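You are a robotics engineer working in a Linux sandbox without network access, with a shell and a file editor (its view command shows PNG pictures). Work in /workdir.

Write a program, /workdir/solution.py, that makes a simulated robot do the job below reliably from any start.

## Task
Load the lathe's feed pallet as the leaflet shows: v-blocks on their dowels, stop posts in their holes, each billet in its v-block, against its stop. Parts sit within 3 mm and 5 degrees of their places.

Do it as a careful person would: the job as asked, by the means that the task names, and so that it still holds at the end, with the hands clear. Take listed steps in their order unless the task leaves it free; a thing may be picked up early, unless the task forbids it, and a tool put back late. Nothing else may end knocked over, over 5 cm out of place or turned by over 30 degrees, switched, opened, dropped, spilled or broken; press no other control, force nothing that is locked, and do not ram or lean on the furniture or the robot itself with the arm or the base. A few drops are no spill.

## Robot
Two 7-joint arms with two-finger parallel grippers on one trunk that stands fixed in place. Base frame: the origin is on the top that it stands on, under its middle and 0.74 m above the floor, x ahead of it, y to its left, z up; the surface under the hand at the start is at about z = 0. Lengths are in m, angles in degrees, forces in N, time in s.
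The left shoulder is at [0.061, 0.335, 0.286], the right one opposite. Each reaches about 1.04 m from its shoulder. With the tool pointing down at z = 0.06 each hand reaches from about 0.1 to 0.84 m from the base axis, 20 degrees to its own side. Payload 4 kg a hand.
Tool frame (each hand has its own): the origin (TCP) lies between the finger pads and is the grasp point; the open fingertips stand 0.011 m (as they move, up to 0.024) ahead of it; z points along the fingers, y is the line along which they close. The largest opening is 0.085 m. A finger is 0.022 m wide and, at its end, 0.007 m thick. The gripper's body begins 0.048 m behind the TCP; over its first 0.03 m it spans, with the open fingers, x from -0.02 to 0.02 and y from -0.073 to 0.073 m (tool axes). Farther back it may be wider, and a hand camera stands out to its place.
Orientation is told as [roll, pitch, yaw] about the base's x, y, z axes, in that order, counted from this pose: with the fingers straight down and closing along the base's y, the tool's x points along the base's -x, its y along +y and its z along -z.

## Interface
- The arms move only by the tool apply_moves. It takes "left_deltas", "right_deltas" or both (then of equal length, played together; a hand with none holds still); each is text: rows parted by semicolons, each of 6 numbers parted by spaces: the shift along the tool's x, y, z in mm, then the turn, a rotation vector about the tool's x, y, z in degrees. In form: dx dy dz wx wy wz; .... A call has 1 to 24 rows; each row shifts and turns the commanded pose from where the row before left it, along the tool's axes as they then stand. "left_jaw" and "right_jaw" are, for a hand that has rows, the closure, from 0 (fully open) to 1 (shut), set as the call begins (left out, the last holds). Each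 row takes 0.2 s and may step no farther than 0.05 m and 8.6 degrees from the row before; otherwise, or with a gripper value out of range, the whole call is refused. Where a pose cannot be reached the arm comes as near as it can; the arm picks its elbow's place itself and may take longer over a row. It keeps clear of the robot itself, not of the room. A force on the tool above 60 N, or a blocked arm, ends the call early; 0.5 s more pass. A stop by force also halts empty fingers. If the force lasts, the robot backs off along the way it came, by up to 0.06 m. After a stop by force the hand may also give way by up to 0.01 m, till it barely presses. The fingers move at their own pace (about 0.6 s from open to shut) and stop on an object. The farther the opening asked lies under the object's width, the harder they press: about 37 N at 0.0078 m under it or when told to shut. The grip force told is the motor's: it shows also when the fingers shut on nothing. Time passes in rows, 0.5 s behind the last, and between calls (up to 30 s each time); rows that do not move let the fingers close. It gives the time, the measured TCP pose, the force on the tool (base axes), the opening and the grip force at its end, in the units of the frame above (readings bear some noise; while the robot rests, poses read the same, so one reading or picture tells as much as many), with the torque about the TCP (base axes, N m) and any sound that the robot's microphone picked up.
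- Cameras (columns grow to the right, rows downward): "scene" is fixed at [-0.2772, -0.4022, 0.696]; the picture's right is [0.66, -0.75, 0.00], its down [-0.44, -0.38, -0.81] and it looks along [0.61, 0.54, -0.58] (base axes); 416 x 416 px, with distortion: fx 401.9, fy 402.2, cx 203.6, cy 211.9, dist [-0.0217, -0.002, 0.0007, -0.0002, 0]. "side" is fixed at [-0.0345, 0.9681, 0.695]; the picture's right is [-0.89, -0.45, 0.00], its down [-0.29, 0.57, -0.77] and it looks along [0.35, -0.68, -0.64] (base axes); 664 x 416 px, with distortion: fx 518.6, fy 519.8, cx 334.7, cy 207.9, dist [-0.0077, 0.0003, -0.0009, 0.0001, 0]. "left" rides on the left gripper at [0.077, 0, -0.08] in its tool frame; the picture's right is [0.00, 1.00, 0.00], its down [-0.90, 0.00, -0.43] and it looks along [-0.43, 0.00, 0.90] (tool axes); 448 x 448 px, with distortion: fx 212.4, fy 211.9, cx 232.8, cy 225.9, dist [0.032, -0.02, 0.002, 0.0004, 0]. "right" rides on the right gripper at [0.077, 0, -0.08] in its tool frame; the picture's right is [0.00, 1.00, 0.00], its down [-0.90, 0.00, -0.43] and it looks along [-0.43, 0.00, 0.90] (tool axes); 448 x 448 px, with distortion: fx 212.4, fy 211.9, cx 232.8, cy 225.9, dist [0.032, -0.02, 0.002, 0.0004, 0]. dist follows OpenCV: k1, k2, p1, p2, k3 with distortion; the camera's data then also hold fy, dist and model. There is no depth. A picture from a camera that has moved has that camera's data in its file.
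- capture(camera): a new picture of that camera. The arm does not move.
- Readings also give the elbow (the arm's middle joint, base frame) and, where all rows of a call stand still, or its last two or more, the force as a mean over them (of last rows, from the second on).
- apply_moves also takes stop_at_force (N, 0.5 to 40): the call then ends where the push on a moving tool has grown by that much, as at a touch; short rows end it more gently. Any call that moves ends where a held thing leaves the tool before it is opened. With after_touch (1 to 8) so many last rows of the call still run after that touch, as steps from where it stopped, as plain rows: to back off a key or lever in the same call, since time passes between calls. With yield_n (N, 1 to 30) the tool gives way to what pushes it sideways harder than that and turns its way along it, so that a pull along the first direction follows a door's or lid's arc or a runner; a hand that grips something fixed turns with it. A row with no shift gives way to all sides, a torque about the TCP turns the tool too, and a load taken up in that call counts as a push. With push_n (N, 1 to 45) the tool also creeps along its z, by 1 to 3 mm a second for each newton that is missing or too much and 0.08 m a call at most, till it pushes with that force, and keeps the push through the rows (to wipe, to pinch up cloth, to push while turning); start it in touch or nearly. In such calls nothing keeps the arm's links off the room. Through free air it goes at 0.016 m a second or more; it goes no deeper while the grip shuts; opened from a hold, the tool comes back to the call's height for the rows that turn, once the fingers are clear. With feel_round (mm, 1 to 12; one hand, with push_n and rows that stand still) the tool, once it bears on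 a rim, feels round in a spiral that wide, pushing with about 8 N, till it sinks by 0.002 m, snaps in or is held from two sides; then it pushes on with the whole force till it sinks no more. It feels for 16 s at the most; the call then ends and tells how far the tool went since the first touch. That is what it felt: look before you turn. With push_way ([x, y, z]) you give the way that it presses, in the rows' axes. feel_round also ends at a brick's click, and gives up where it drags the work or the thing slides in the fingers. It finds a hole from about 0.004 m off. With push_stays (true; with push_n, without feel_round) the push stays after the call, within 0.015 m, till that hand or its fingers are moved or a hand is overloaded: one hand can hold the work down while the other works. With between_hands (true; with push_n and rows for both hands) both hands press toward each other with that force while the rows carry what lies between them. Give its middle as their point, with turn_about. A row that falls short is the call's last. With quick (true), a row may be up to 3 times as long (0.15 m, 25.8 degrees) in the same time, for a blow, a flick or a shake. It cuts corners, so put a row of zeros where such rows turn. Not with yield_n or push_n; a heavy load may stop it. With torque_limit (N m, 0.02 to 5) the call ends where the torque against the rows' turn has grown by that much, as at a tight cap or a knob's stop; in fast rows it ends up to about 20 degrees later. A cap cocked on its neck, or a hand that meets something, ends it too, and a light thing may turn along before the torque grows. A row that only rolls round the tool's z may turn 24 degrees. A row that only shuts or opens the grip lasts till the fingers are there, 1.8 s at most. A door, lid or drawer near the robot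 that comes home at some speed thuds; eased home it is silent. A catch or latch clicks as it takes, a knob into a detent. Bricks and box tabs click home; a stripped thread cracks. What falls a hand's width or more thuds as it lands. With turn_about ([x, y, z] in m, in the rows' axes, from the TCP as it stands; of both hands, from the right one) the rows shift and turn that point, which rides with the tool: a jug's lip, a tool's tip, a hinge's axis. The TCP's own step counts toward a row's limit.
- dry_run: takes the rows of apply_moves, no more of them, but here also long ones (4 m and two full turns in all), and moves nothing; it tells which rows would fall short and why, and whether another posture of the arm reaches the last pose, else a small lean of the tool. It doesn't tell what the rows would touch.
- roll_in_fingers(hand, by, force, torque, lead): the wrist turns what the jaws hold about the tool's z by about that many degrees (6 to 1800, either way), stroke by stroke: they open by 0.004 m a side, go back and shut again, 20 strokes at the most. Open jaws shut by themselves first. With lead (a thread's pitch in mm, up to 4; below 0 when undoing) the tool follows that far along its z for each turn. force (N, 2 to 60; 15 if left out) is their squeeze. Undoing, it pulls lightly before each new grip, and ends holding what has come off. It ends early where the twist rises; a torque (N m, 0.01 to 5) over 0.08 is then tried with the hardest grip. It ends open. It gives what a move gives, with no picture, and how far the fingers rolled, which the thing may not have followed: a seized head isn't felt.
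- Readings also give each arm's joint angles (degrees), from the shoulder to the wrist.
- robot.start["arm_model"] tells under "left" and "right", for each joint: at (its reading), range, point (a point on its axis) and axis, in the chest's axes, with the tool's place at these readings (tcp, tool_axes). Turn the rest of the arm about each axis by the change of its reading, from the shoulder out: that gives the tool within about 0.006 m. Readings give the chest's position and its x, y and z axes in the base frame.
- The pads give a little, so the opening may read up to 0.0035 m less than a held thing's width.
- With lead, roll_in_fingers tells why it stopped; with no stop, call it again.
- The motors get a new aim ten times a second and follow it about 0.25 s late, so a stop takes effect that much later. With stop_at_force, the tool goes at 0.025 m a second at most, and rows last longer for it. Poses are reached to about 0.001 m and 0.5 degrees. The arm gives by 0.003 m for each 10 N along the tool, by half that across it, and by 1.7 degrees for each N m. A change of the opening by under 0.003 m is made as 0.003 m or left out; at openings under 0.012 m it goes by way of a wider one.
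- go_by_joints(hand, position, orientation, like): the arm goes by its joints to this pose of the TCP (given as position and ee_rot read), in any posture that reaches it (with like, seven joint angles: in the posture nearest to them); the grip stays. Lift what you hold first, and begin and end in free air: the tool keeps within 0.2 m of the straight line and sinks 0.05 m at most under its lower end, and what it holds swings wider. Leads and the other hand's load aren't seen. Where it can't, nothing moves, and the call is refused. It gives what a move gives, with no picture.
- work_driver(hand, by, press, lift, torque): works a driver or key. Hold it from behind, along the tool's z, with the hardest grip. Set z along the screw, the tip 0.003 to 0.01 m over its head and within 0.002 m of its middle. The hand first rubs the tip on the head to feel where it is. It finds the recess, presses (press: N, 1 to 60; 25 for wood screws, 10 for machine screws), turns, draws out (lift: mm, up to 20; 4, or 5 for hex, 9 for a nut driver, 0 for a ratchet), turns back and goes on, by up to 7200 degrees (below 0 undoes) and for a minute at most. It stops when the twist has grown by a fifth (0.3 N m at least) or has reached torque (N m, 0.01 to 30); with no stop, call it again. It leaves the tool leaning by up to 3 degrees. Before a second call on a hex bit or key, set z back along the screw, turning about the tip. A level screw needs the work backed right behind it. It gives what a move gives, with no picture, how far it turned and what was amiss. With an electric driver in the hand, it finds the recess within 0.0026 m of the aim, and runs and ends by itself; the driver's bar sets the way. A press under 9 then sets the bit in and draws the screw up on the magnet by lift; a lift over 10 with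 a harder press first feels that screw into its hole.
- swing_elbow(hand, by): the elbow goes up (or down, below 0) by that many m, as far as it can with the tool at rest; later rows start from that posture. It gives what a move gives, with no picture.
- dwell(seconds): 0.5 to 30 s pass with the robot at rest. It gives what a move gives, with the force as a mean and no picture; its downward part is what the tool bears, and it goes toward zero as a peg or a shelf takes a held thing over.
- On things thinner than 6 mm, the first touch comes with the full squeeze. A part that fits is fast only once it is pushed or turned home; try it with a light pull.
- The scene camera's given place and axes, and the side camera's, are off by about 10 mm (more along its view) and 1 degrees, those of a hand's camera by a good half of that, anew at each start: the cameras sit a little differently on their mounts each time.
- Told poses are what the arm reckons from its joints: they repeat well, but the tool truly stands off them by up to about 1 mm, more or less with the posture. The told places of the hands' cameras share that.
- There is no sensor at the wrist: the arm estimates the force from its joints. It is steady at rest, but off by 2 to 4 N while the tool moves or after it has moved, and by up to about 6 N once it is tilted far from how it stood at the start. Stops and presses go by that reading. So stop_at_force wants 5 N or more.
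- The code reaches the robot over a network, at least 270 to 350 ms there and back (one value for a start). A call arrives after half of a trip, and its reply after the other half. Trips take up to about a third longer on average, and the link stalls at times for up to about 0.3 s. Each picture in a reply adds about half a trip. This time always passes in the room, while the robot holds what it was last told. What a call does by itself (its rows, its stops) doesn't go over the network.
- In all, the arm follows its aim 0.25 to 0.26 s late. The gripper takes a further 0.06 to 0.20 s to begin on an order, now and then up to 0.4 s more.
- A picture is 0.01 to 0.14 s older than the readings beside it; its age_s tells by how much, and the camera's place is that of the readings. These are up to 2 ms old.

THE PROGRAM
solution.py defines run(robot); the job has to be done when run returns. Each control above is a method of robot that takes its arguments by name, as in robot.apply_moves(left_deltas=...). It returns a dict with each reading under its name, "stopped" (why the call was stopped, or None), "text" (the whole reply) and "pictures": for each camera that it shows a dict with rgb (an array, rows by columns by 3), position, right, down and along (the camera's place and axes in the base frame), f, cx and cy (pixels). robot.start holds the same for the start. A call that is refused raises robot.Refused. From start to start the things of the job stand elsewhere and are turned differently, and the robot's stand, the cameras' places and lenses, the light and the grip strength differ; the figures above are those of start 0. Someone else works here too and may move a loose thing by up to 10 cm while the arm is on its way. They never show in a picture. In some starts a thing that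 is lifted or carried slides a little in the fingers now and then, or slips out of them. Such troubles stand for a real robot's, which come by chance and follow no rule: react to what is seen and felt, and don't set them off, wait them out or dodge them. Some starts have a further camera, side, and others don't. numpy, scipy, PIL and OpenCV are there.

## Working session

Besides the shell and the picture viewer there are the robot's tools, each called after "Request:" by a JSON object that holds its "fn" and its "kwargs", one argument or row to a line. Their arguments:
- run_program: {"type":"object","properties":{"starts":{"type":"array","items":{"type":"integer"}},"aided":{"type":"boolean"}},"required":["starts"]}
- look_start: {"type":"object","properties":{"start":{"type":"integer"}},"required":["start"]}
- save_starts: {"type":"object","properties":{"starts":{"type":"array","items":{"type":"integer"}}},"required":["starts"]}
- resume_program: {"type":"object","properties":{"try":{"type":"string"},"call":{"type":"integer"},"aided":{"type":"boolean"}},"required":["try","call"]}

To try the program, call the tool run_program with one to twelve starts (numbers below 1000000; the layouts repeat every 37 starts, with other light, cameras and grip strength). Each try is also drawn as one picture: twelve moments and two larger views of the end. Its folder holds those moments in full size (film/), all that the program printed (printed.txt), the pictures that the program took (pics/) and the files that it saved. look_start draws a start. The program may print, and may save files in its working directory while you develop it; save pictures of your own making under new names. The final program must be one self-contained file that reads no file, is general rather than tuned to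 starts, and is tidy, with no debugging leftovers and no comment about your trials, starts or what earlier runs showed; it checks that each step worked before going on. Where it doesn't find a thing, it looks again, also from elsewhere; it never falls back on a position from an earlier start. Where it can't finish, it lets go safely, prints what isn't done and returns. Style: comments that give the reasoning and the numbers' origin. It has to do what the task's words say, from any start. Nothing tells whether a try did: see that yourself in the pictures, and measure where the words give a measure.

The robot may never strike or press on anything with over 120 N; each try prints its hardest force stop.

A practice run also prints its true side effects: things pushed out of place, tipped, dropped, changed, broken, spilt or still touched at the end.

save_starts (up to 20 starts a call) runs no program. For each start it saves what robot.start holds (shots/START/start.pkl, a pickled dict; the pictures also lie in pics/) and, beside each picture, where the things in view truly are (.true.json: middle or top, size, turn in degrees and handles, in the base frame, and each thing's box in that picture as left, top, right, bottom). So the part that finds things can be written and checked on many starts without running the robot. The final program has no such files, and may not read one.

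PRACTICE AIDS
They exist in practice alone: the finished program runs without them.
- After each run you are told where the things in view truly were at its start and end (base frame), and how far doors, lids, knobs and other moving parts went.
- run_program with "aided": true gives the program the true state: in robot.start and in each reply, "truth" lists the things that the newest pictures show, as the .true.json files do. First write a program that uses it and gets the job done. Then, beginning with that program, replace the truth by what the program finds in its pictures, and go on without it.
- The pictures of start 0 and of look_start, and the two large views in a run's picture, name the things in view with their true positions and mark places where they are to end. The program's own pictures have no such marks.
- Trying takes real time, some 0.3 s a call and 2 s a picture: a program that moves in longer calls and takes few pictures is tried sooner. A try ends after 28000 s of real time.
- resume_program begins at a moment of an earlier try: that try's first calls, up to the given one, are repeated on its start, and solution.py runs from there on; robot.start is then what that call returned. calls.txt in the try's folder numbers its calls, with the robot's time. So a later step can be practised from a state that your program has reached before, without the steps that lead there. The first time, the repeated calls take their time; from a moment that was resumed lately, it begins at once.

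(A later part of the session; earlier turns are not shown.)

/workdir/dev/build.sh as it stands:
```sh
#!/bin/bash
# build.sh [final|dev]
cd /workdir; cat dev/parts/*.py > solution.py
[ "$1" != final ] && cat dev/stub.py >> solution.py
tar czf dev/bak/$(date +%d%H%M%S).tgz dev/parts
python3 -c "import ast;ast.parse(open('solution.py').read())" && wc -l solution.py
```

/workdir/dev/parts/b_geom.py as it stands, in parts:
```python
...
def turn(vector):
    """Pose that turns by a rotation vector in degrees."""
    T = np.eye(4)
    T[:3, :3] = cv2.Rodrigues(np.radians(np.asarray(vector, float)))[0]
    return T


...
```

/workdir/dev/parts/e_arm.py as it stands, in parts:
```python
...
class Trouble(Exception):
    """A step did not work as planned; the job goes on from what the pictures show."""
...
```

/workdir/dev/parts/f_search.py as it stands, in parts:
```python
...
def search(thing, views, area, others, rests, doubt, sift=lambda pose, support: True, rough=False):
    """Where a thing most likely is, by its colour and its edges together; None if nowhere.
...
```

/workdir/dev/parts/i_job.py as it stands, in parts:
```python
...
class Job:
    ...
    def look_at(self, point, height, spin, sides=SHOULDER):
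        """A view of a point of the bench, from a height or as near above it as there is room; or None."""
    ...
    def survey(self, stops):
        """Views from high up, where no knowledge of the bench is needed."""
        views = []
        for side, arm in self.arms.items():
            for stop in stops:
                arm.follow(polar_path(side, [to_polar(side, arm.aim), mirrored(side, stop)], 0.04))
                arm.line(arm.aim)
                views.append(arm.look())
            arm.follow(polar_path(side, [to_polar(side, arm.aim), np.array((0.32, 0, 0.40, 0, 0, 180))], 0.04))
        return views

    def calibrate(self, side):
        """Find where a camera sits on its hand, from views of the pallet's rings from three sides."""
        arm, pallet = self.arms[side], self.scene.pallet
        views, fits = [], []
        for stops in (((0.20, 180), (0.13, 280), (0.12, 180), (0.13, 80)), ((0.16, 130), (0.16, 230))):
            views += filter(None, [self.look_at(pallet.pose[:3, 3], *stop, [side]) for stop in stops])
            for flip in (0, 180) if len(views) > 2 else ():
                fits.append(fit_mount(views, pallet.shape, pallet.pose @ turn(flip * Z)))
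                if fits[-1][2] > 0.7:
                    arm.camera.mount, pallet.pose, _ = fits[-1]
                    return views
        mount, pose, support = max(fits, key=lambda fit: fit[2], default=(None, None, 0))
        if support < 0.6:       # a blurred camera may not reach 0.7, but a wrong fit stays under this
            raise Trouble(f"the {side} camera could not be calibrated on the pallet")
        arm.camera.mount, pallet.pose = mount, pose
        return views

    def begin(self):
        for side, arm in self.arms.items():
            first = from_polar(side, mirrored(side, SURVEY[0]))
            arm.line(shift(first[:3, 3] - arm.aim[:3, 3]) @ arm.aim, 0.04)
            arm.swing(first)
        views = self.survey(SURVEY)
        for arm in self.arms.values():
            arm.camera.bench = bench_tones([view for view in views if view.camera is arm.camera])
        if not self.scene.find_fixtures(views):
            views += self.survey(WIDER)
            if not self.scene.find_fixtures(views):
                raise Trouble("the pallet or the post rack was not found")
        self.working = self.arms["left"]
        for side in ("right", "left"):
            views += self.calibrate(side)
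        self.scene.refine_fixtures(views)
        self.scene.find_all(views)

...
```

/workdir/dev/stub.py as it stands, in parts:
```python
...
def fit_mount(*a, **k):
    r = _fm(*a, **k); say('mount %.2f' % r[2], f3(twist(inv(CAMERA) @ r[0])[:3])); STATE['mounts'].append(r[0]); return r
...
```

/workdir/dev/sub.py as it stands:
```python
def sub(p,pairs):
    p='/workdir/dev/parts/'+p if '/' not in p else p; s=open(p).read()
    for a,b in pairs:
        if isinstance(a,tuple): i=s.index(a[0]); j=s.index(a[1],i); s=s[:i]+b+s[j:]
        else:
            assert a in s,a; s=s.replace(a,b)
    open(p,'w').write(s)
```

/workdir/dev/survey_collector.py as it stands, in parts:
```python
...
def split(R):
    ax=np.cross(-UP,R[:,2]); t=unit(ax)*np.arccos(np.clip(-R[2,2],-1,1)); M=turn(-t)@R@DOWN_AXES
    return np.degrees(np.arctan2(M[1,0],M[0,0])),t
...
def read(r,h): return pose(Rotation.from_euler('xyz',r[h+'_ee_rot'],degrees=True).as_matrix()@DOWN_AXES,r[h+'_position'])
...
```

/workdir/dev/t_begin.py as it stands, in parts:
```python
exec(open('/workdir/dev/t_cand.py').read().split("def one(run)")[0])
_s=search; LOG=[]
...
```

```bash
cd /workdir && cat > dev/x.py <<'EOF'
import sys; sys.path.insert(0,'/workdir/dev')
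from sub import sub
sub('i_job.py',[
(('        views, fits = [], []\n','    def begin(self)'),'''        views = []
        for stops in (((0.20, 180), (0.13, 280), (0.12, 180), (0.13, 80)), ((0.16, 130), (0.16, 230))):
            views += filter(None, [self.look_at(pallet.pose[:3, 3], *stop, [side]) for stop in stops])
            for flip in (0, 180) if len(views) > 2 else ():
                mount, pose, support = fit_mount(views, pallet.shape, pallet.pose @ turn(flip * Z))
                if support > 0.67:      # off by a row of rings, half of them still fit, and chance adds to that
                    arm.camera.mount, pallet.pose = mount, pose
                    return views
        raise Trouble(f"the {side} camera could not be calibrated on the pallet")

''')])
EOF
python3 dev/x.py; sed -i 's/if int(run.split(.start.)\[1\])>=1000:/if 0:/' dev/t_begin.py; timeout 575 python3 dev/t_begin.py
```

```text
023_start116 missing red v-block
021_start153 missing red v-block
023_start79 missing red v-block
027_start1012 fixtures only 
fixture scores [[0.509 0.375]
 [0.528 0.424]
 [0.614 0.527]]
```

```bash
cd /workdir && cp solution.py dev/bak/final_1938.py && dev/build.sh dev
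```

```text
1964 solution.py
```

Request:
{"fn": "run_program", "kwargs": {
  "starts": [1024,1025,1026,1027,1028,1029,1030,1031,1032,1033,1049,1053]
}}

```text
start 1024: the program ran to its end; ended at 801 s after 403 calls; force stops 0; side effects: none; picture: runs/028_start1024/film.png
truly, at the start (base frame, m): pallet plate middle [0.31, 0.21, 0.015], turned -89.0 degrees; blue v-block middle [0.462, 0.492, 0.017], turned -65.0 degrees; stop post middle [0.465, 0.288, 0.038], turned -90.0 degrees; aluminium billet middle [0.38, -0.11, 0.034], turned -90.0 degrees; green v-block middle [0.213, 0.591, 0.013], turned 165.0 degrees; stop post middle [0.465, 0.244, 0.038], turned -90.0 degrees; copper billet middle [0.467, -0.042, 0.018], turned 85.0 degrees; red v-block middle [0.404, 0.642, 0.016], turned 59.0 degrees; stop post middle [0.465, 0.2, 0.038], turned -90.0 degrees; nylon billet middle [0.087, -0.043, 0.02], turned -123.0 degrees; yellow v-block middle [0.17, 0.477, 0.014], turned -139.0 degrees; stop post middle [0.465, 0.156, 0.038], turned -90.0 degrees; steel billet middle [0.642, -0.115, 0.016], turned 111.0 degrees; white v-block middle [0.475, 0.393, 0.012], turned 10.0 degrees; stop post middle [0.465, 0.112, 0.038], turned -90.0 degrees; brass billet middle [0.318, -0.11, 0.022], turned -90.0 degrees
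truly, at the end (base frame, m): pallet plate middle [0.31, 0.21, 0.015], turned -89.0 degrees; blue v-block middle [0.305, 0.362, 0.036], turned -89.0 degrees; stop post middle [0.377, 0.058, 0.039], turned -168.0 degrees; aluminium billet middle [0.306, 0.362, 0.065], turned 1.0 degrees; green v-block middle [0.306, 0.286, 0.032], turned 91.0 degrees; stop post middle [0.356, 0.134, 0.039], turned 30.0 degrees; copper billet middle [0.307, 0.286, 0.053], turned -179.0 degrees; red v-block middle [0.307, 0.209, 0.035], turned 90.0 degrees; stop post middle [0.376, 0.21, 0.039], turned -60.0 degrees; nylon billet middle [0.308, 0.209, 0.061], turned 0.0 degrees; yellow v-block middle [0.308, 0.134, 0.033], turned 91.0 degrees; stop post middle [0.355, 0.286, 0.039], turned -149.0 degrees; steel billet middle [0.308, 0.134, 0.056], turned -179.0 degrees; white v-block middle [0.308, 0.057, 0.031], turned -90.0 degrees; stop post middle [0.374, 0.362, 0.039], turned -99.0 degrees; brass billet middle [0.309, 0.057, 0.051], turned -180.0 degrees
Trouble: the right hand was stopped in row 4 (right hand): the held thing left the tool; the commanded pose is now the measured one.
The pallet is loaded.

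start 1025: the program ran to its end; ended at 840 s after 410 calls; force stops 0; side effects: none; picture: runs/028_start1025/film.png
truly, at the start (base frame, m): pallet plate middle [0.263, 0.1, 0.015], turned -90.0 degrees; blue v-block middle [0.423, 0.359, 0.017], turned -108.0 degrees; stop post middle [0.415, 0.188, 0.038], turned -90.0 degrees; aluminium billet middle [0.327, -0.306, 0.023], turned -1.0 degrees; green v-block middle [0.109, 0.426, 0.013], turned -170.0 degrees; stop post middle [0.415, 0.144, 0.038], turned -90.0 degrees; copper billet middle [0.392, -0.21, 0.024], turned -90.0 degrees; red v-block middle [0.305, 0.567, 0.016], turned -13.0 degrees; stop post middle [0.415, 0.1, 0.038], turned -90.0 degrees; nylon billet middle [0.173, -0.148, 0.02], turned 14.0 degrees; yellow v-block middle [0.252, 0.377, 0.014], turned -19.0 degrees; stop post middle [0.415, 0.056, 0.038], turned -90.0 degrees; steel billet middle [0.449, -0.051, 0.016], turned -168.0 degrees; white v-block middle [0.436, 0.262, 0.012], turned -128.0 degrees; stop post middle [0.415, 0.012, 0.038], turned -90.0 degrees; brass billet middle [0.268, -0.21, 0.022], turned -90.0 degrees
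truly, at the end (base frame, m): pallet plate middle [0.263, 0.1, 0.015], turned -90.0 degrees; blue v-block middle [0.26, 0.252, 0.036], turned -89.0 degrees; stop post middle [0.329, -0.052, 0.039], turned -180.0 degrees; aluminium billet middle [0.261, 0.252, 0.065], turned 1.0 degrees; green v-block middle [0.26, 0.176, 0.032], turned 90.0 degrees; stop post middle [0.309, 0.024, 0.039], turned 180.0 degrees; copper billet middle [0.26, 0.176, 0.053], turned 0.0 degrees; red v-block middle [0.26, 0.1, 0.035], turned -90.0 degrees; stop post middle [0.329, 0.1, 0.039], turned 59.0 degrees; nylon billet middle [0.261, 0.1, 0.061], turned 180.0 degrees; yellow v-block middle [0.26, 0.024, 0.033], turned 90.0 degrees; stop post middle [0.309, 0.176, 0.039], turned -120.0 degrees; steel billet middle [0.261, 0.024, 0.056], turned -180.0 degrees; white v-block middle [0.26, -0.052, 0.031], turned 90.0 degrees; stop post middle [0.329, 0.252, 0.039], turned -119.0 degrees; brass billet middle [0.261, -0.052, 0.051], turned 0.0 degrees
Trouble: the fingers did not close on the green v-block as they should.
The pallet is loaded.

start 1026: the program ran to its end; ended at 807 s after 431 calls; force stops 0; side effects: none; picture: runs/028_start1026/film.png
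truly, at the start (base frame, m): pallet plate middle [0.303, 0.152, 0.015], turned -92.0 degrees; blue v-block middle [0.399, 0.488, 0.017], turned -128.0 degrees; stop post middle [0.465, 0.238, 0.038], turned -90.0 degrees; aluminium billet middle [0.379, -0.203, 0.032], turned -95.0 degrees; green v-block middle [0.152, 0.541, 0.013], turned 158.0 degrees; stop post middle [0.465, 0.194, 0.038], turned -90.0 degrees; copper billet middle [0.442, -0.16, 0.024], turned -90.0 degrees; red v-block middle [0.524, 0.594, 0.016], turned -172.0 degrees; stop post middle [0.465, 0.15, 0.038], turned -90.0 degrees; nylon billet middle [0.162, -0.085, 0.02], turned 97.0 degrees; yellow v-block middle [0.299, 0.454, 0.014], turned -156.0 degrees; stop post middle [0.465, 0.106, 0.038], turned -90.0 degrees; steel billet middle [0.509, -0.027, 0.016], turned -8.0 degrees; white v-block middle [0.462, 0.377, 0.012], turned 68.0 degrees; stop post middle [0.465, 0.062, 0.038], turned -90.0 degrees; brass billet middle [0.318, -0.16, 0.022], turned -90.0 degrees
truly, at the end (base frame, m): pallet plate middle [0.303, 0.152, 0.015], turned -92.0 degrees; blue v-block middle [0.305, 0.304, 0.036], turned -92.0 degrees; stop post middle [0.364, -0.002, 0.039], turned -122.0 degrees; aluminium billet middle [0.306, 0.304, 0.065], turned 178.0 degrees; green v-block middle [0.303, 0.228, 0.032], turned 88.0 degrees; stop post middle [0.346, 0.074, 0.039], turned -158.0 degrees; copper billet middle [0.304, 0.228, 0.053], turned -2.0 degrees; red v-block middle [0.3, 0.152, 0.035], turned -92.0 degrees; stop post middle [0.369, 0.15, 0.039], turned -151.0 degrees; nylon billet middle [0.301, 0.152, 0.061], turned 178.0 degrees; yellow v-block middle [0.298, 0.076, 0.033], turned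 88.0 degrees; stop post middle [0.352, 0.226, 0.039], turned -61.0 degrees; steel billet middle [0.298, 0.076, 0.056], turned -2.0 degrees; white v-block middle [0.295, 0.0, 0.031], turned -91.0 degrees; stop post middle [0.374, 0.302, 0.039], turned 23.0 degrees; brass billet middle [0.296, 0.0, 0.051], turned -1.0 degrees
Trouble: the left hand was stopped in row 4 (left hand): the held thing left the tool; the commanded pose is now the measured one.
The pallet is loaded.

start 1027: the program ran to its end; ended at 935 s after 477 calls; force stops 0; side effects: none; picture: runs/028_start1027/film.png
truly, at the start (base frame, m): pallet plate middle [0.264, 0.1, 0.015], turned 111.0 degrees; blue v-block middle [0.436, 0.406, 0.017], turned -76.0 degrees; stop post middle [0.465, 0.188, 0.038], turned -90.0 degrees; aluminium billet middle [0.38, -0.21, 0.034], turned -90.0 degrees; green v-block middle [0.358, 0.504, 0.013], turned -45.0 degrees; stop post middle [0.465, 0.144, 0.038], turned -90.0 degrees; copper billet middle [0.415, -0.325, 0.014], turned -163.0 degrees; red v-block middle [0.476, 0.521, 0.016], turned 126.0 degrees; stop post middle [0.465, 0.1, 0.038], turned -90.0 degrees; nylon billet middle [0.203, -0.253, 0.02], turned 146.0 degrees; yellow v-block middle [0.242, 0.38, 0.014], turned -79.0 degrees; stop post middle [0.465, 0.056, 0.038], turned -90.0 degrees; steel billet middle [0.529, -0.186, 0.026], turned -91.0 degrees; white v-block middle [0.471, 0.307, 0.012], turned -5.0 degrees; stop post middle [0.465, 0.012, 0.038], turned -90.0 degrees; brass billet middle [0.318, -0.21, 0.022], turned -90.0 degrees
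truly, at the end (base frame, m): pallet plate middle [0.264, 0.1, 0.015], turned 111.0 degrees; blue v-block middle [0.322, -0.041, 0.036], turned 111.0 degrees; stop post middle [0.148, 0.217, 0.039], turned 52.0 degrees; aluminium billet middle [0.322, -0.041, 0.065], turned -159.0 degrees; green v-block middle [0.294, 0.03, 0.032], turned -69.0 degrees; stop post middle [0.194, 0.154, 0.039], turned 22.0 degrees; copper billet middle [0.294, 0.03, 0.053], turned -159.0 degrees; red v-block middle [0.267, 0.1, 0.035], turned 111.0 degrees; stop post middle [0.203, 0.075, 0.039], turned 21.0 degrees; nylon billet middle [0.267, 0.1, 0.061], turned -159.0 degrees; yellow v-block middle [0.239, 0.172, 0.033], turned -68.0 degrees; stop post middle [0.249, 0.012, 0.039], turned 22.0 degrees; steel billet middle [0.239, 0.171, 0.056], turned -158.0 degrees; white v-block middle [0.212, 0.243, 0.031], turned -69.0 degrees; stop post middle [0.258, -0.066, 0.039], turned 52.0 degrees; brass billet middle [0.211, 0.242, 0.051], turned -159.0 degrees
The pallet is loaded.

start 1028: the program ran to its end; ended at 721 s after 383 calls; force stops 0; side effects: none; picture: runs/028_start1028/film.png
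truly, at the start (base frame, m): pallet plate middle [0.295, 0.189, 0.015], turned -91.0 degrees; blue v-block middle [0.457, 0.466, 0.017], turned 8.0 degrees; stop post middle [0.465, 0.288, 0.038], turned -90.0 degrees; aluminium billet middle [0.38, -0.11, 0.034], turned -90.0 degrees; green v-block middle [0.39, 0.589, 0.013], turned -74.0 degrees; stop post middle [0.465, 0.244, 0.038], turned -90.0 degrees; copper billet middle [0.442, -0.11, 0.024], turned -90.0 degrees; red v-block middle [0.602, 0.55, 0.016], turned 43.0 degrees; stop post middle [0.465, 0.2, 0.038], turned -90.0 degrees; nylon billet middle [0.19, -0.14, 0.02], turned -41.0 degrees; yellow v-block middle [0.258, 0.461, 0.014], turned -147.0 degrees; stop post middle [0.465, 0.156, 0.038], turned -90.0 degrees; steel billet middle [0.565, -0.1, 0.021], turned -27.0 degrees; white v-block middle [0.446, 0.368, 0.012], turned 52.0 degrees; stop post middle [0.465, 0.112, 0.038], turned -90.0 degrees; brass billet middle [0.318, -0.11, 0.022], turned -90.0 degrees
truly, at the end (base frame, m): pallet plate middle [0.295, 0.189, 0.015], turned -91.0 degrees; blue v-block middle [0.294, 0.341, 0.036], turned 89.0 degrees; stop post middle [0.36, 0.036, 0.039], turned 179.0 degrees; aluminium billet middle [0.295, 0.341, 0.065], turned -1.0 degrees; green v-block middle [0.293, 0.265, 0.032], turned -90.0 degrees; stop post middle [0.34, 0.112, 0.039], turned 149.0 degrees; copper billet middle [0.294, 0.265, 0.053], turned 180.0 degrees; red v-block middle [0.292, 0.189, 0.035], turned -91.0 degrees; stop post middle [0.361, 0.189, 0.039], turned 150.0 degrees; nylon billet middle [0.293, 0.189, 0.061], turned -1.0 degrees; yellow v-block middle [0.292, 0.113, 0.033], turned -91.0 degrees;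 stop post middle [0.342, 0.264, 0.039], turned -61.0 degrees; steel billet middle [0.292, 0.113, 0.056], turned -1.0 degrees; white v-block middle [0.291, 0.037, 0.031], turned 90.0 degrees; stop post middle [0.363, 0.34, 0.039], turned -150.0 degrees; brass billet middle [0.292, 0.037, 0.051], turned 0.0 degrees
The pallet is loaded.

start 1029: the program ran to its end; ended at 872 s after 446 calls; force stops 0; side effects: none; picture: runs/028_start1029/film.png
truly, at the start (base frame, m): pallet plate middle [0.246, 0.2, 0.015], turned 92.0 degrees; blue v-block middle [0.597, 0.458, 0.017], turned -21.0 degrees; stop post middle [0.465, 0.288, 0.038], turned -90.0 degrees; aluminium billet middle [0.411, -0.192, 0.023], turned 19.0 degrees; green v-block middle [0.329, 0.697, 0.013], turned 172.0 degrees; stop post middle [0.465, 0.244, 0.038], turned -90.0 degrees; copper billet middle [0.474, -0.033, 0.014], turned 63.0 degrees; red v-block middle [0.438, 0.647, 0.016], turned -165.0 degrees; stop post middle [0.465, 0.2, 0.038], turned -90.0 degrees; nylon billet middle [0.256, -0.092, 0.031], turned -91.0 degrees; yellow v-block middle [0.273, 0.496, 0.014], turned -52.0 degrees; stop post middle [0.465, 0.156, 0.038], turned -90.0 degrees; steel billet middle [0.622, -0.137, 0.016], turned -60.0 degrees; white v-block middle [0.5, 0.371, 0.012], turned 135.0 degrees; stop post middle [0.465, 0.112, 0.038], turned -90.0 degrees; brass billet middle [0.318, -0.11, 0.022], turned -90.0 degrees
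truly, at the end (base frame, m): pallet plate middle [0.246, 0.2, 0.015], turned 92.0 degrees; blue v-block middle [0.253, 0.048, 0.036], turned 92.0 degrees; stop post middle [0.175, 0.35, 0.039], turned -28.0 degrees; aluminium billet middle [0.253, 0.048, 0.065], turned -178.0 degrees; green v-block middle [0.251, 0.124, 0.032], turned 92.0 degrees; stop post middle [0.198, 0.275, 0.039], turned 32.0 degrees; copper billet middle [0.251, 0.124, 0.053], turned -178.0 degrees; red v-block middle [0.249, 0.2, 0.035], turned -88.0 degrees; stop post middle [0.18, 0.198, 0.039], turned 2.0 degrees; nylon billet middle [0.248, 0.2, 0.061], turned -178.0 degrees; yellow v-block middle [0.246, 0.276, 0.033], turned -88.0 degrees; stop post middle [0.203, 0.123, 0.039], turned -28.0 degrees; steel billet middle [0.247, 0.276, 0.056], turned 2.0 degrees; white v-block middle [0.243, 0.352, 0.031], turned 92.0 degrees; stop post middle [0.185, 0.046, 0.039], turned 152.0 degrees; brass billet middle [0.243, 0.352, 0.051], turned 2.0 degrees
The pallet is loaded.

start 1030: the program ran to its end; ended at 762 s after 390 calls; force stops 0; side effects: none; picture: runs/028_start1030/film.png
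truly, at the start (base frame, m): pallet plate middle [0.296, 0.21, 0.015], turned -87.0 degrees; blue v-block middle [0.481, 0.477, 0.017], turned -16.0 degrees; stop post middle [0.465, 0.288, 0.038], turned -90.0 degrees; aluminium billet middle [0.38, -0.11, 0.034], turned -90.0 degrees; green v-block middle [0.245, 0.647, 0.013], turned -124.0 degrees; stop post middle [0.465, 0.244, 0.038], turned -90.0 degrees; copper billet middle [0.445, 0.041, 0.014], turned -138.0 degrees; red v-block middle [0.478, 0.588, 0.016], turned 141.0 degrees; stop post middle [0.465, 0.2, 0.038], turned -90.0 degrees; nylon billet middle [0.213, -0.02, 0.02], turned -168.0 degrees; yellow v-block middle [0.237, 0.486, 0.014], turned -87.0 degrees; stop post middle [0.465, 0.156, 0.038], turned -90.0 degrees; steel billet middle [0.504, -0.11, 0.027], turned -90.0 degrees; white v-block middle [0.539, 0.374, 0.012], turned -150.0 degrees; stop post middle [0.465, 0.112, 0.038], turned -90.0 degrees; brass billet middle [0.318, -0.11, 0.022], turned -90.0 degrees
truly, at the end (base frame, m): pallet plate middle [0.296, 0.21, 0.015], turned -87.0 degrees; blue v-block middle [0.285, 0.362, 0.036], turned -87.0 degrees; stop post middle [0.371, 0.062, 0.039], turned -176.0 degrees; aluminium billet middle [0.286, 0.362, 0.065], turned 3.0 degrees; green v-block middle [0.29, 0.286, 0.032], turned -87.0 degrees; stop post middle [0.347, 0.137, 0.039], turned 153.0 degrees; copper billet middle [0.29, 0.286, 0.053], turned 3.0 degrees; red v-block middle [0.293, 0.21, 0.035], turned 94.0 degrees; stop post middle [0.362, 0.214, 0.039], turned 153.0 degrees; nylon billet middle [0.294, 0.21, 0.061], turned -176.0 degrees; yellow v-block middle [0.298, 0.134, 0.033], turned -87.0 degrees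; stop post middle [0.338, 0.289, 0.039], turned -87.0 degrees; steel billet middle [0.298, 0.135, 0.056], turned -177.0 degrees; white v-block middle [0.302, 0.058, 0.031], turned -87.0 degrees; stop post middle [0.354, 0.366, 0.039], turned 34.0 degrees; brass billet middle [0.303, 0.058, 0.051], turned 3.0 degrees
The pallet is loaded.

start 1031: the program ran to its end; ended at 784 s after 391 calls; force stops 0; side effects: none; picture: runs/028_start1031/film.png
truly, at the start (base frame, m): pallet plate middle [0.313, 0.1, 0.015], turned -90.0 degrees; blue v-block middle [0.484, 0.383, 0.017], turned -97.0 degrees; stop post middle [0.465, 0.188, 0.038], turned -90.0 degrees; aluminium billet middle [0.38, -0.21, 0.034], turned -90.0 degrees; green v-block middle [0.382, 0.36, 0.013], turned -173.0 degrees; stop post middle [0.465, 0.144, 0.038], turned -90.0 degrees; copper billet middle [0.462, -0.121, 0.014], turned 50.0 degrees; red v-block middle [0.46, 0.499, 0.016], turned -19.0 degrees; stop post middle [0.465, 0.1, 0.038], turned -90.0 degrees; nylon billet middle [0.184, -0.167, 0.02], turned 34.0 degrees; yellow v-block middle [0.155, 0.262, 0.014], turned 176.0 degrees; stop post middle [0.465, 0.056, 0.038], turned -90.0 degrees; steel billet middle [0.555, -0.291, 0.016], turned -163.0 degrees; white v-block middle [0.522, 0.263, 0.012], turned 180.0 degrees; stop post middle [0.465, 0.012, 0.038], turned -90.0 degrees; brass billet middle [0.318, -0.232, 0.022], turned -90.0 degrees
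truly, at the end (base frame, m): pallet plate middle [0.313, 0.1, 0.015], turned -90.0 degrees; blue v-block middle [0.31, 0.252, 0.036], turned -90.0 degrees; stop post middle [0.379, -0.052, 0.039], turned -120.0 degrees; aluminium billet middle [0.311, 0.252, 0.065], turned 0.0 degrees; green v-block middle [0.31, 0.176, 0.032], turned -90.0 degrees; stop post middle [0.359, 0.024, 0.039], turned -120.0 degrees; copper billet middle [0.311, 0.176, 0.053], turned 0.0 degrees; red v-block middle [0.31, 0.1, 0.035], turned -90.0 degrees; stop post middle [0.379, 0.1, 0.039], turned -111.0 degrees; nylon billet middle [0.311, 0.1, 0.061], turned 0.0 degrees; yellow v-block middle [0.31, 0.024, 0.033], turned -90.0 degrees; stop post middle [0.359, 0.176, 0.039], turned -179.0 degrees; steel billet middle [0.311, 0.024, 0.056], turned 0.0 degrees; white v-block middle [0.31, -0.052, 0.031], turned 90.0 degrees; stop post middle [0.379, 0.252, 0.039], turned -129.0 degrees; brass billet middle [0.311, -0.052, 0.051], turned 0.0 degrees
Trouble: lifting the stop post 3, the hand was stopped in row 7 (right hand): the held thing left the tool; the commanded pose is now the measured one.
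The pallet is loaded.

start 1032: the program ran to its end; ended at 766 s after 401 calls; force stops 0; side effects: none; picture: runs/028_start1032/film.png
truly, at the start (base frame, m): pallet plate middle [0.306, 0.181, 0.015], turned -78.0 degrees; blue v-block middle [0.411, 0.446, 0.017], turned 69.0 degrees; stop post middle [0.465, 0.288, 0.038], turned -90.0 degrees; aluminium billet middle [0.38, -0.11, 0.034], turned -90.0 degrees; green v-block middle [0.415, 0.584, 0.013], turned 17.0 degrees; stop post middle [0.465, 0.244, 0.038], turned -90.0 degrees; copper billet middle [0.487, -0.205, 0.014], turned -38.0 degrees; red v-block middle [0.56, 0.532, 0.016], turned 82.0 degrees; stop post middle [0.465, 0.2, 0.038], turned -90.0 degrees; nylon billet middle [0.246, -0.278, 0.02], turned -163.0 degrees; yellow v-block middle [0.301, 0.493, 0.014], turned -142.0 degrees; stop post middle [0.465, 0.156, 0.038], turned -90.0 degrees; steel billet middle [0.621, -0.108, 0.016], turned -123.0 degrees; white v-block middle [0.505, 0.412, 0.012], turned -162.0 degrees; stop post middle [0.465, 0.112, 0.038], turned -90.0 degrees; brass billet middle [0.318, -0.11, 0.022], turned -90.0 degrees
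truly, at the end (base frame, m): pallet plate middle [0.306, 0.181, 0.015], turned -78.0 degrees; blue v-block middle [0.27, 0.329, 0.036], turned 102.0 degrees; stop post middle [0.402, 0.047, 0.039], turned -167.0 degrees; aluminium billet middle [0.271, 0.329, 0.065], turned 12.0 degrees; green v-block middle [0.287, 0.255, 0.032], turned 102.0 degrees; stop post middle [0.366, 0.116, 0.039], turned -167.0 degrees; copper billet middle [0.287, 0.255, 0.053], turned 12.0 degrees; red v-block middle [0.303, 0.18, 0.035], turned 102.0 degrees; stop post middle [0.37, 0.195, 0.039], turned 43.0 degrees; nylon billet middle [0.304, 0.181, 0.061], turned -168.0 degrees; yellow v-block middle [0.319, 0.106, 0.033], turned -78.0 degrees; stop post middle [0.334, 0.265, 0.039], turned -108.0 degrees; steel billet middle [0.319, 0.106, 0.056], turned 12.0 degrees; white v-block middle [0.336, 0.031, 0.031], turned 102.0 degrees; stop post middle [0.337, 0.343, 0.039], turned 72.0 degrees; brass billet middle [0.336, 0.031, 0.051], turned -168.0 degrees
The pallet is loaded.

start 1033: the program ran to its end; ended at 774 s after 393 calls; force stops 0; side effects: none; picture: runs/028_start1033/film.png
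truly, at the start (base frame, m): pallet plate middle [0.277, 0.191, 0.015], turned -95.0 degrees; blue v-block middle [0.414, 0.498, 0.017], turned -160.0 degrees; stop post middle [0.465, 0.288, 0.038], turned -90.0 degrees; aluminium billet middle [0.38, -0.11, 0.034], turned -90.0 degrees; green v-block middle [0.291, 0.587, 0.013], turned 16.0 degrees; stop post middle [0.465, 0.244, 0.038], turned -90.0 degrees; copper billet middle [0.58, -0.161, 0.014], turned -41.0 degrees; red v-block middle [0.506, 0.557, 0.016], turned -74.0 degrees; stop post middle [0.465, 0.2, 0.038], turned -90.0 degrees; nylon billet middle [0.23, -0.18, 0.02], turned 149.0 degrees; yellow v-block middle [0.299, 0.47, 0.014], turned -102.0 degrees; stop post middle [0.465, 0.156, 0.038], turned -90.0 degrees; steel billet middle [0.504, 0.0, 0.016], turned 25.0 degrees; white v-block middle [0.503, 0.36, 0.012], turned -83.0 degrees; stop post middle [0.465, 0.112, 0.038], turned -90.0 degrees; brass billet middle [0.318, -0.11, 0.022], turned -90.0 degrees
truly, at the end (base frame, m): pallet plate middle [0.277, 0.191, 0.015], turned -95.0 degrees; blue v-block middle [0.288, 0.342, 0.036], turned -96.0 degrees; stop post middle [0.329, 0.033, 0.039], turned 174.0 degrees; aluminium billet middle [0.289, 0.342, 0.065], turned -6.0 degrees; green v-block middle [0.282, 0.267, 0.032], turned -95.0 degrees; stop post middle [0.316, 0.111, 0.039], turned 115.0 degrees; copper billet middle [0.282, 0.267, 0.053], turned -5.0 degrees; red v-block middle [0.275, 0.191, 0.035], turned -95.0 degrees; stop post middle [0.343, 0.184, 0.039], turned 25.0 degrees; nylon billet middle [0.275, 0.191, 0.061], turned 175.0 degrees; yellow v-block middle [0.267, 0.115, 0.033], turned -95.0 degrees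; stop post middle [0.33, 0.262, 0.039], turned -65.0 degrees; steel billet middle [0.268, 0.115, 0.056], turned -5.0 degrees; white v-block middle [0.261, 0.04, 0.031], turned -95.0 degrees; stop post middle [0.357, 0.336, 0.039], turned -126.0 degrees; brass billet middle [0.26, 0.04, 0.051], turned 175.0 degrees
Trouble: lifting the white v-block, the hand was stopped in row 7 (left hand): the held thing left the tool; the commanded pose is now the measured one.
The pallet is loaded.

start 1049: the program ran to its end; ended at 856 s after 404 calls; force stops 0; side effects: none; picture: runs/028_start1049/film.png
truly, at the start (base frame, m): pallet plate middle [0.222, 0.216, 0.015], turned 95.0 degrees; blue v-block middle [0.448, 0.471, 0.017], turned -100.0 degrees; stop post middle [0.465, 0.288, 0.038], turned -90.0 degrees; aluminium billet middle [0.341, -0.098, 0.032], turned -100.0 degrees; green v-block middle [0.342, 0.693, 0.013], turned -106.0 degrees; stop post middle [0.465, 0.244, 0.038], turned -90.0 degrees; copper billet middle [0.512, -0.219, 0.014], turned -40.0 degrees; red v-block middle [0.511, 0.592, 0.016], turned -20.0 degrees; stop post middle [0.465, 0.2, 0.038], turned -90.0 degrees; nylon billet middle [0.208, -0.216, 0.02], turned -2.0 degrees; yellow v-block middle [0.31, 0.481, 0.014], turned -71.0 degrees; stop post middle [0.465, 0.156, 0.038], turned -90.0 degrees; steel billet middle [0.595, -0.103, 0.016], turned -47.0 degrees; white v-block middle [0.405, 0.384, 0.012], turned -83.0 degrees; stop post middle [0.465, 0.112, 0.038], turned -90.0 degrees; brass billet middle [0.289, -0.265, 0.013], turned 178.0 degrees
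truly, at the end (base frame, m): pallet plate middle [0.222, 0.216, 0.015], turned 95.0 degrees; blue v-block middle [0.239, 0.065, 0.036], turned -85.0 degrees; stop post middle [0.143, 0.362, 0.039], turned -25.0 degrees; aluminium billet middle [0.239, 0.065, 0.065], turned -175.0 degrees; green v-block middle [0.232, 0.141, 0.032], turned -85.0 degrees; stop post middle [0.17, 0.288, 0.039], turned 6.0 degrees; copper billet middle [0.232, 0.141, 0.053], turned -175.0 degrees; red v-block middle [0.225, 0.216, 0.035], turned -85.0 degrees; stop post middle [0.157, 0.21, 0.039], turned 35.0 degrees; nylon billet middle [0.226, 0.216, 0.061], turned 5.0 degrees; yellow v-block middle [0.218, 0.292, 0.033], turned -84.0 degrees; stop post middle [0.184, 0.136, 0.039], turned 6.0 degrees; steel billet middle [0.218, 0.292, 0.056], turned -174.0 degrees; white v-block middle [0.211, 0.368, 0.031], turned -85.0 degrees; stop post middle [0.171, 0.059, 0.039], turned 155.0 degrees; brass billet middle [0.211, 0.368, 0.051], turned -175.0 degrees
The pallet is loaded.

start 1053: the program ran to its end; ended at 936 s after 469 calls; force stops 0; side effects: none; picture: runs/028_start1053/film.png
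truly, at the start (base frame, m): pallet plate middle [0.264, 0.193, 0.015], turned -85.0 degrees; blue v-block middle [0.604, 0.528, 0.017], turned -155.0 degrees; stop post middle [0.465, 0.288, 0.038], turned -90.0 degrees; aluminium billet middle [0.38, -0.11, 0.034], turned -90.0 degrees; green v-block middle [0.223, 0.61, 0.013], turned 13.0 degrees; stop post middle [0.465, 0.244, 0.038], turned -90.0 degrees; copper billet middle [0.47, 0.013, 0.014], turned 103.0 degrees; red v-block middle [0.456, 0.609, 0.016], turned -126.0 degrees; stop post middle [0.465, 0.2, 0.038], turned -90.0 degrees; nylon billet middle [0.177, -0.149, 0.024], turned -156.0 degrees; yellow v-block middle [0.353, 0.459, 0.014], turned 129.0 degrees; stop post middle [0.465, 0.156, 0.038], turned -90.0 degrees; steel billet middle [0.591, -0.068, 0.016], turned 143.0 degrees; white v-block middle [0.46, 0.456, 0.012], turned 150.0 degrees; stop post middle [0.465, 0.112, 0.038], turned -90.0 degrees; brass billet middle [0.318, -0.11, 0.022], turned -90.0 degrees
truly, at the end (base frame, m): pallet plate middle [0.264, 0.193, 0.015], turned -85.0 degrees; blue v-block middle [0.248, 0.345, 0.036], turned 95.0 degrees; stop post middle [0.342, 0.048, 0.039], turned -175.0 degrees; aluminium billet middle [0.249, 0.345, 0.065], turned 5.0 degrees; green v-block middle [0.254, 0.269, 0.032], turned -85.0 degrees; stop post middle [0.316, 0.122, 0.039], turned -25.0 degrees; copper billet middle [0.255, 0.269, 0.053], turned 5.0 degrees; red v-block middle [0.261, 0.193, 0.035], turned -85.0 degrees; stop post middle [0.329, 0.199, 0.039], turned -145.0 degrees; nylon billet middle [0.26, 0.193, 0.061], turned -175.0 degrees; yellow v-block middle [0.267, 0.117, 0.033], turned 95.0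 degrees; stop post middle [0.303, 0.273, 0.039], turned -116.0 degrees; steel billet middle [0.268, 0.117, 0.055], turned -175.0 degrees; white v-block middle [0.274, 0.041, 0.031], turned 95.0 degrees; stop post middle [0.316, 0.351, 0.039], turned -85.0 degrees; brass billet middle [0.274, 0.041, 0.051], turned 5.0 degrees
Trouble: lifting the green v-block, the hand was stopped in row 7 (left hand): the held thing left the tool; the commanded pose is now the measured one.
Trouble: lifting the steel billet, the hand was stopped in row 6 (right hand): the held thing left the tool; the commanded pose is now the measured one.
Trouble: the left hand was stopped in row 10 (left hand): the held thing left the tool; the commanded pose is now the measured one.
The pallet is loaded.
```

```bash
cd /workdir && cat dev/check.py && python3 dev/check.py <<'EOF'
1024: 310 210 -89|305 362 306 286 307 209 308 134 308 57|306 362 307 286 308 209 308 134 309 57|374 362 355 286 376 210 356 134 377 58
1025: 263 100 -90|260 252 260 176 260 100 260 24 260 -52|261 252 260 176 261 100 261 24 261 -52|329 252 309 176 329 100 309 24 329 -52
1026: 303 152 -92|305 304 303 228 300 152 298 76 295 0|306 304 304 228 301 152 298 76 296 0|374 302 352 226 369 150 346 74 364 -2
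1027: 264 100 111|322 -41 294 30 267 100 239 172 212 243|322 -41 294 30 267 100 239 171 211 242|258 -66 249 12 203 75 194 154 148 217
1028: 295 189 -91|294 341 293 265 292 189 292 113 291 37|295 341 294 265 293 189 292 113 292 37|363 340 342 264 361 189 340 112 360 36
1029: 246 200 92|253 48 251 124 249 200 246 276 243 352|253 48 251 124 248 200 247 276 243 352|185 46 203 123 180 198 198 275 175 350
1030: 296 210 -87|285 362 290 286 293 210 298 134 302 58|286 362 290 286 294 210 298 135 303 58|354 366 338 289 362 214 347 137 371 62
1031: 313 100 -90|310 252 310 176 310 100 310 24 310 -52|311 252 311 176 311 100 311 24 311 -52|379 252 359 176 379 100 359 24 379 -52
1032: 306 181 -78|270 329 287 255 303 180 319 106 336 31|271 329 287 255 304 181 319 106 336 31|337 343 334 265 370 195 366 116 402 47
1033: 277 191 -95|288 342 282 267 275 191 267 115 261 40|289 342 282 267 275 191 268 115 260 40|357 336 330 262 343 184 316 111 329 33
1049: 222 216 95|239 65 232 141 225 216 218 292 211 368|239 65 232 141 226 216 218 292 211 368|171 59 184 136 157 210 170 288 143 362
1053: 264 193 -85|248 345 254 269 261 193 267 117 274 41|249 345 255 269 260 193 268 117 274 41|316 351 303 273 329 199 316 122 342 48
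EOF
grep -n -B12 -A12 "did not close" runs/028_start1025/log.txt | cut -c1-170
```

```text
import numpy as np,sys
# per start: pallet x y yaw | 5 blocks x y | 5 billets x y (stations 1..5) | posts x y (any order), in mm
for line in sys.stdin:
    if not line.strip(): continue
    tag,rest=line.split(':'); P,B,L,S=[np.array(p.split(),float) for p in rest.split('|')]
    a=np.radians(P[2]); R=np.array([[np.cos(a),-np.sin(a)],[np.sin(a),np.cos(a)]])
    B,L,S=[(v.reshape(-1,2)-P[:2])@R for v in (B,L,S)]; xs=76.*np.arange(-2,3)
    # the told yaw is rounded to a degree: refine it within that
    hole=np.array([65.5,45.5,65.5,45.5,65.5]); S=S[S[:,0].argsort()]
    want=[np.c_[xs,np.full(5,-2.5)],np.c_[xs,hole-8-np.array([60,40,60,40,60])],np.c_[xs,hole]]
    best=min(([np.linalg.norm(v@np.array([[np.cos(d),-np.sin(d)],[np.sin(d),np.cos(d)]])-w,axis=1).max() for v,w in zip((B,L,S),want)] for d in np.radians(np.linspace(-.5,.5,11))),key=sum)
    print(tag,'worst mm: blocks %.1f billets %.1f posts %.1f'%tuple(best))
1024 worst mm: blocks 1.3 billets 1.1 posts 0.8
1025 worst mm: blocks 0.5 billets 0.5 posts 0.5
1026 worst mm: blocks 0.8 billets 0.8 posts 0.9
1027 worst mm: blocks 1.1 billets 1.1 posts 1.2
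1028 worst mm: blocks 0.5 billets 1.1 posts 1.1
1029 worst mm: blocks 0.6 billets 1.0 posts 0.6
1030 worst mm: blocks 0.8 billets 1.1 posts 1.4
1031 worst mm: blocks 0.5 billets 0.5 posts 0.5
1032 worst mm: blocks 1.2 billets 1.0 posts 0.8
1033 worst mm: blocks 0.8 billets 0.8 posts 1.2
1049 worst mm: blocks 0.8 billets 1.5 posts 0.6
1053 worst mm: blocks 1.1 billets 1.5 posts 0.9
63-127 290s pallet 0.89 moved(-0.0 1.1 0.0)0.2deg 
64-129 292s inhand white v-block 0.72/0.72 moved(-0.0 0.0 0.1)0.2deg  gap 48.1
65-129 292s pallet 0.93 moved(0.3 0.2 -0.3)0.1deg 
66-132 298s guarded touch off (-0.4 0.3 4.3) 0.6deg F (0.4 -0.2 0.1)
67-136 303s pallet 0.90 moved(-0.2 0.0 -0.0)0.1deg 
68-136 303s refit white v-block 0.76 moved(-0.3 0.1 -0.1)0.5deg 
69-136 303s SEATED white v-block 0.3mm 0.5deg
70-136 303s plan green v-block 7.02 left [0.28, 86.21, 0.03, -8.06, 35.09, 192.94] (0.048, 0.064, None, None)
71-141 316s refit green v-block 0.79 moved(0.2 -0.8 0.5)0.5deg 
72-141 316s plan green v-block 6.89 left [0.28, 86.48, 0.03, -8.2, 35.05, 193.17] (0.048, 0.064, None, None)
73-143 321s guarded free off (0.1 0.1 -0.9) 0.4deg F (1.3 -0.5 0.3)
74-144 323s shut gap 0.0 F (1.2 0.0 0.1) 32.5
75:145 326s TROUBLE the fingers did not close on the green v-block as they should
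76-146 329s HUNT green v-block
77-152 342s search green v-block 0.70 (39.2 418.0 13.7) up(0.0 0.0 1.0) 
78-152 342s refit green v-block 0.85 moved(0.0 0.0 0.0)0.1deg 
79-152 342s plan green v-block 7.20 left [0.28, 101.64, 0.03, 0.49, 36.0, 179.29] (0.048, 0.064, None, None)
80-156 363s refit green v-block 0.82 moved(0.6 -0.9 -0.4)0.3deg 
81-156 363s plan green v-block 7.16 left [0.28, 101.37, 0.03, 0.5, 36.0, 179.41] (0.048, 0.064, None, None)
82-158 369s guarded free off (0.5 0.5 0.1) 0.3deg F (0.1 -0.9 0.2)
83-159 371s shut gap 48.1 F (0.4 -1.0 0.5) 40.7
84-162 378s inhand green v-block 0.77/0.77 moved(0.2 0.2 0.4)0.1deg  gap 48.1
85-162 378s pallet 0.75 moved(-1.4 0.0 0.1)0.1deg 
86-164 381s inhand green v-block 0.82/0.82 moved(-0.1 -0.0 0.0)0.1deg  gap 48.1
87-164 381s pallet 0.71 moved(-0.2 0.1 0.1)0.1deg 
```

```bash
cd /workdir && python3 - <<'EOF'
import glob,re,numpy as np,collections
D=collections.defaultdict(list)
for f in sorted(glob.glob('runs/028_*/log.txt')):
    L=open(f).read().split('\n'); r=f.split('/')[1][9:]
    for i,l in enumerate(L):
        w=l.split()
        if len(w)<3: continue
        kind=next((k for k in('block','post','billet') if k in l),'')
        if w[2]=='mount': D['mount'].append((float(w[3]),r,w[0]))
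        if w[2]=='pallet': D['pallet'].append((float(w[3]),r,w[0]))
        if w[2]=='refit':
            s=float(re.search(r' (\d\.\d\d) moved',l).group(1)); nxt=' '.join(L[i+1:i+3])
            D[('seated ' if 'SEATED' in nxt else 'refit ')+kind].append((s,r,w[0]))
        if w[2]=='inhand': D['inhand '+kind].append((max(map(float,re.search(r'(\d\.\d\d)/(\d\.\d\d)',l).groups())),r,w[0]))
        if w[2]=='stopgap': D['stopgap'].append((float(l.split('sup ')[1].split()[0]),r,w[0]))
        if w[2] in('NOT','FEEL','GONE','HUNT','ASIDE','DRAG','SOUND') or 'cpu' in l: D['ev '+r].append(' '.join(w[2:])[:34])
for k,v in D.items():
    if k.startswith('ev'): print(k,v)
    else: print(k,len(v),'median %.2f'%np.median([x[0] for x in v]),sorted(v)[:4])
EOF
```

```text
mount 24 median 0.89 [(0.8, '1024', '50'), (0.8, '1053', '50'), (0.83, '1028', '50'), (0.83, '1029', '50')]
refit block 68 median 0.78 [(0.68, '1053', '87'), (0.69, '1028', '131'), (0.7, '1024', '129'), (0.7, '1026', '74')]
inhand block 130 median 0.74 [(0.19, '1032', '120'), (0.4, '1032', '124'), (0.63, '1032', '149'), (0.64, '1024', '115')]
pallet 825 median 0.85 [(0.56, '1053', '371'), (0.62, '1030', '350'), (0.63, '1033', '284'), (0.63, '1033', '80')]
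seated block 60 median 0.80 [(0.72, '1024', '124'), (0.74, '1024', '68'), (0.74, '1024', '86'), (0.74, '1028', '147')]
refit post 61 median 0.76 [(0.53, '1053', '207'), (0.56, '1028', '169'), (0.57, '1053', '246'), (0.62, '1024', '192')]
inhand post 126 median 0.81 [(0.57, '1028', '175'), (0.58, '1028', '157'), (0.6, '1029', '189'), (0.65, '1028', '159')]
seated post 122 median 0.78 [(0.64, '1029', '262'), (0.64, '1053', '263'), (0.64, '1053', '463'), (0.65, '1029', '439')]
refit billet 70 median 0.74 [(0.51, '1053', '401'), (0.53, '1053', '413'), (0.58, '1053', '397'), (0.59, '1053', '417')]
inhand billet 128 median 0.82 [(0.66, '1032', '380'), (0.68, '1025', '285'), (0.69, '1024', '262'), (0.7, '1024', '264')]
stopgap 268 median 0.78 [(0.54, '1028', '369'), (0.6, '1027', '475'), (0.6, '1028', '367'), (0.61, '1053', '371')]
seated billet 134 median 0.81 [(0.62, '1027', '475'), (0.63, '1029', '443'), (0.64, '1029', '411'), (0.64, '1053', '436')]
ev 1024 ['HUNT copper billet', 'cpu 81']
ev 1025 ['HUNT green v-block', 'cpu 88']
ev 1026 ['HUNT green v-block', 'NOT SEATED aluminium billet 2.1mm ', 'cpu 91']
ev 1027 ['FEEL (-3.3 -3.9 -11.0) stopped in ', 'FEEL (-2.3 -3.8 -13.1) stopped in ', 'NOT SEATED brass billet 2.8mm 0.6d', 'cpu 73']
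ev 1028 ['cpu 73']
ev 1029 ['NOT SEATED copper billet 1.7mm 0.4', 'cpu 77']
ev 1030 ['cpu 70']
ev 1031 ['HUNT stop post 3', 'cpu 72']
ev 1032 ['cpu 68']
ev 1033 ['HUNT white v-block', 'cpu 85']
ev 1049 ['GONE yellow v-block', 'cpu 84']
ev 1053 ['HUNT green v-block', 'HUNT steel billet', 'HUNT steel billet', 'NOT SEATED steel billet 1.2mm 0.9d', 'cpu 107']
```

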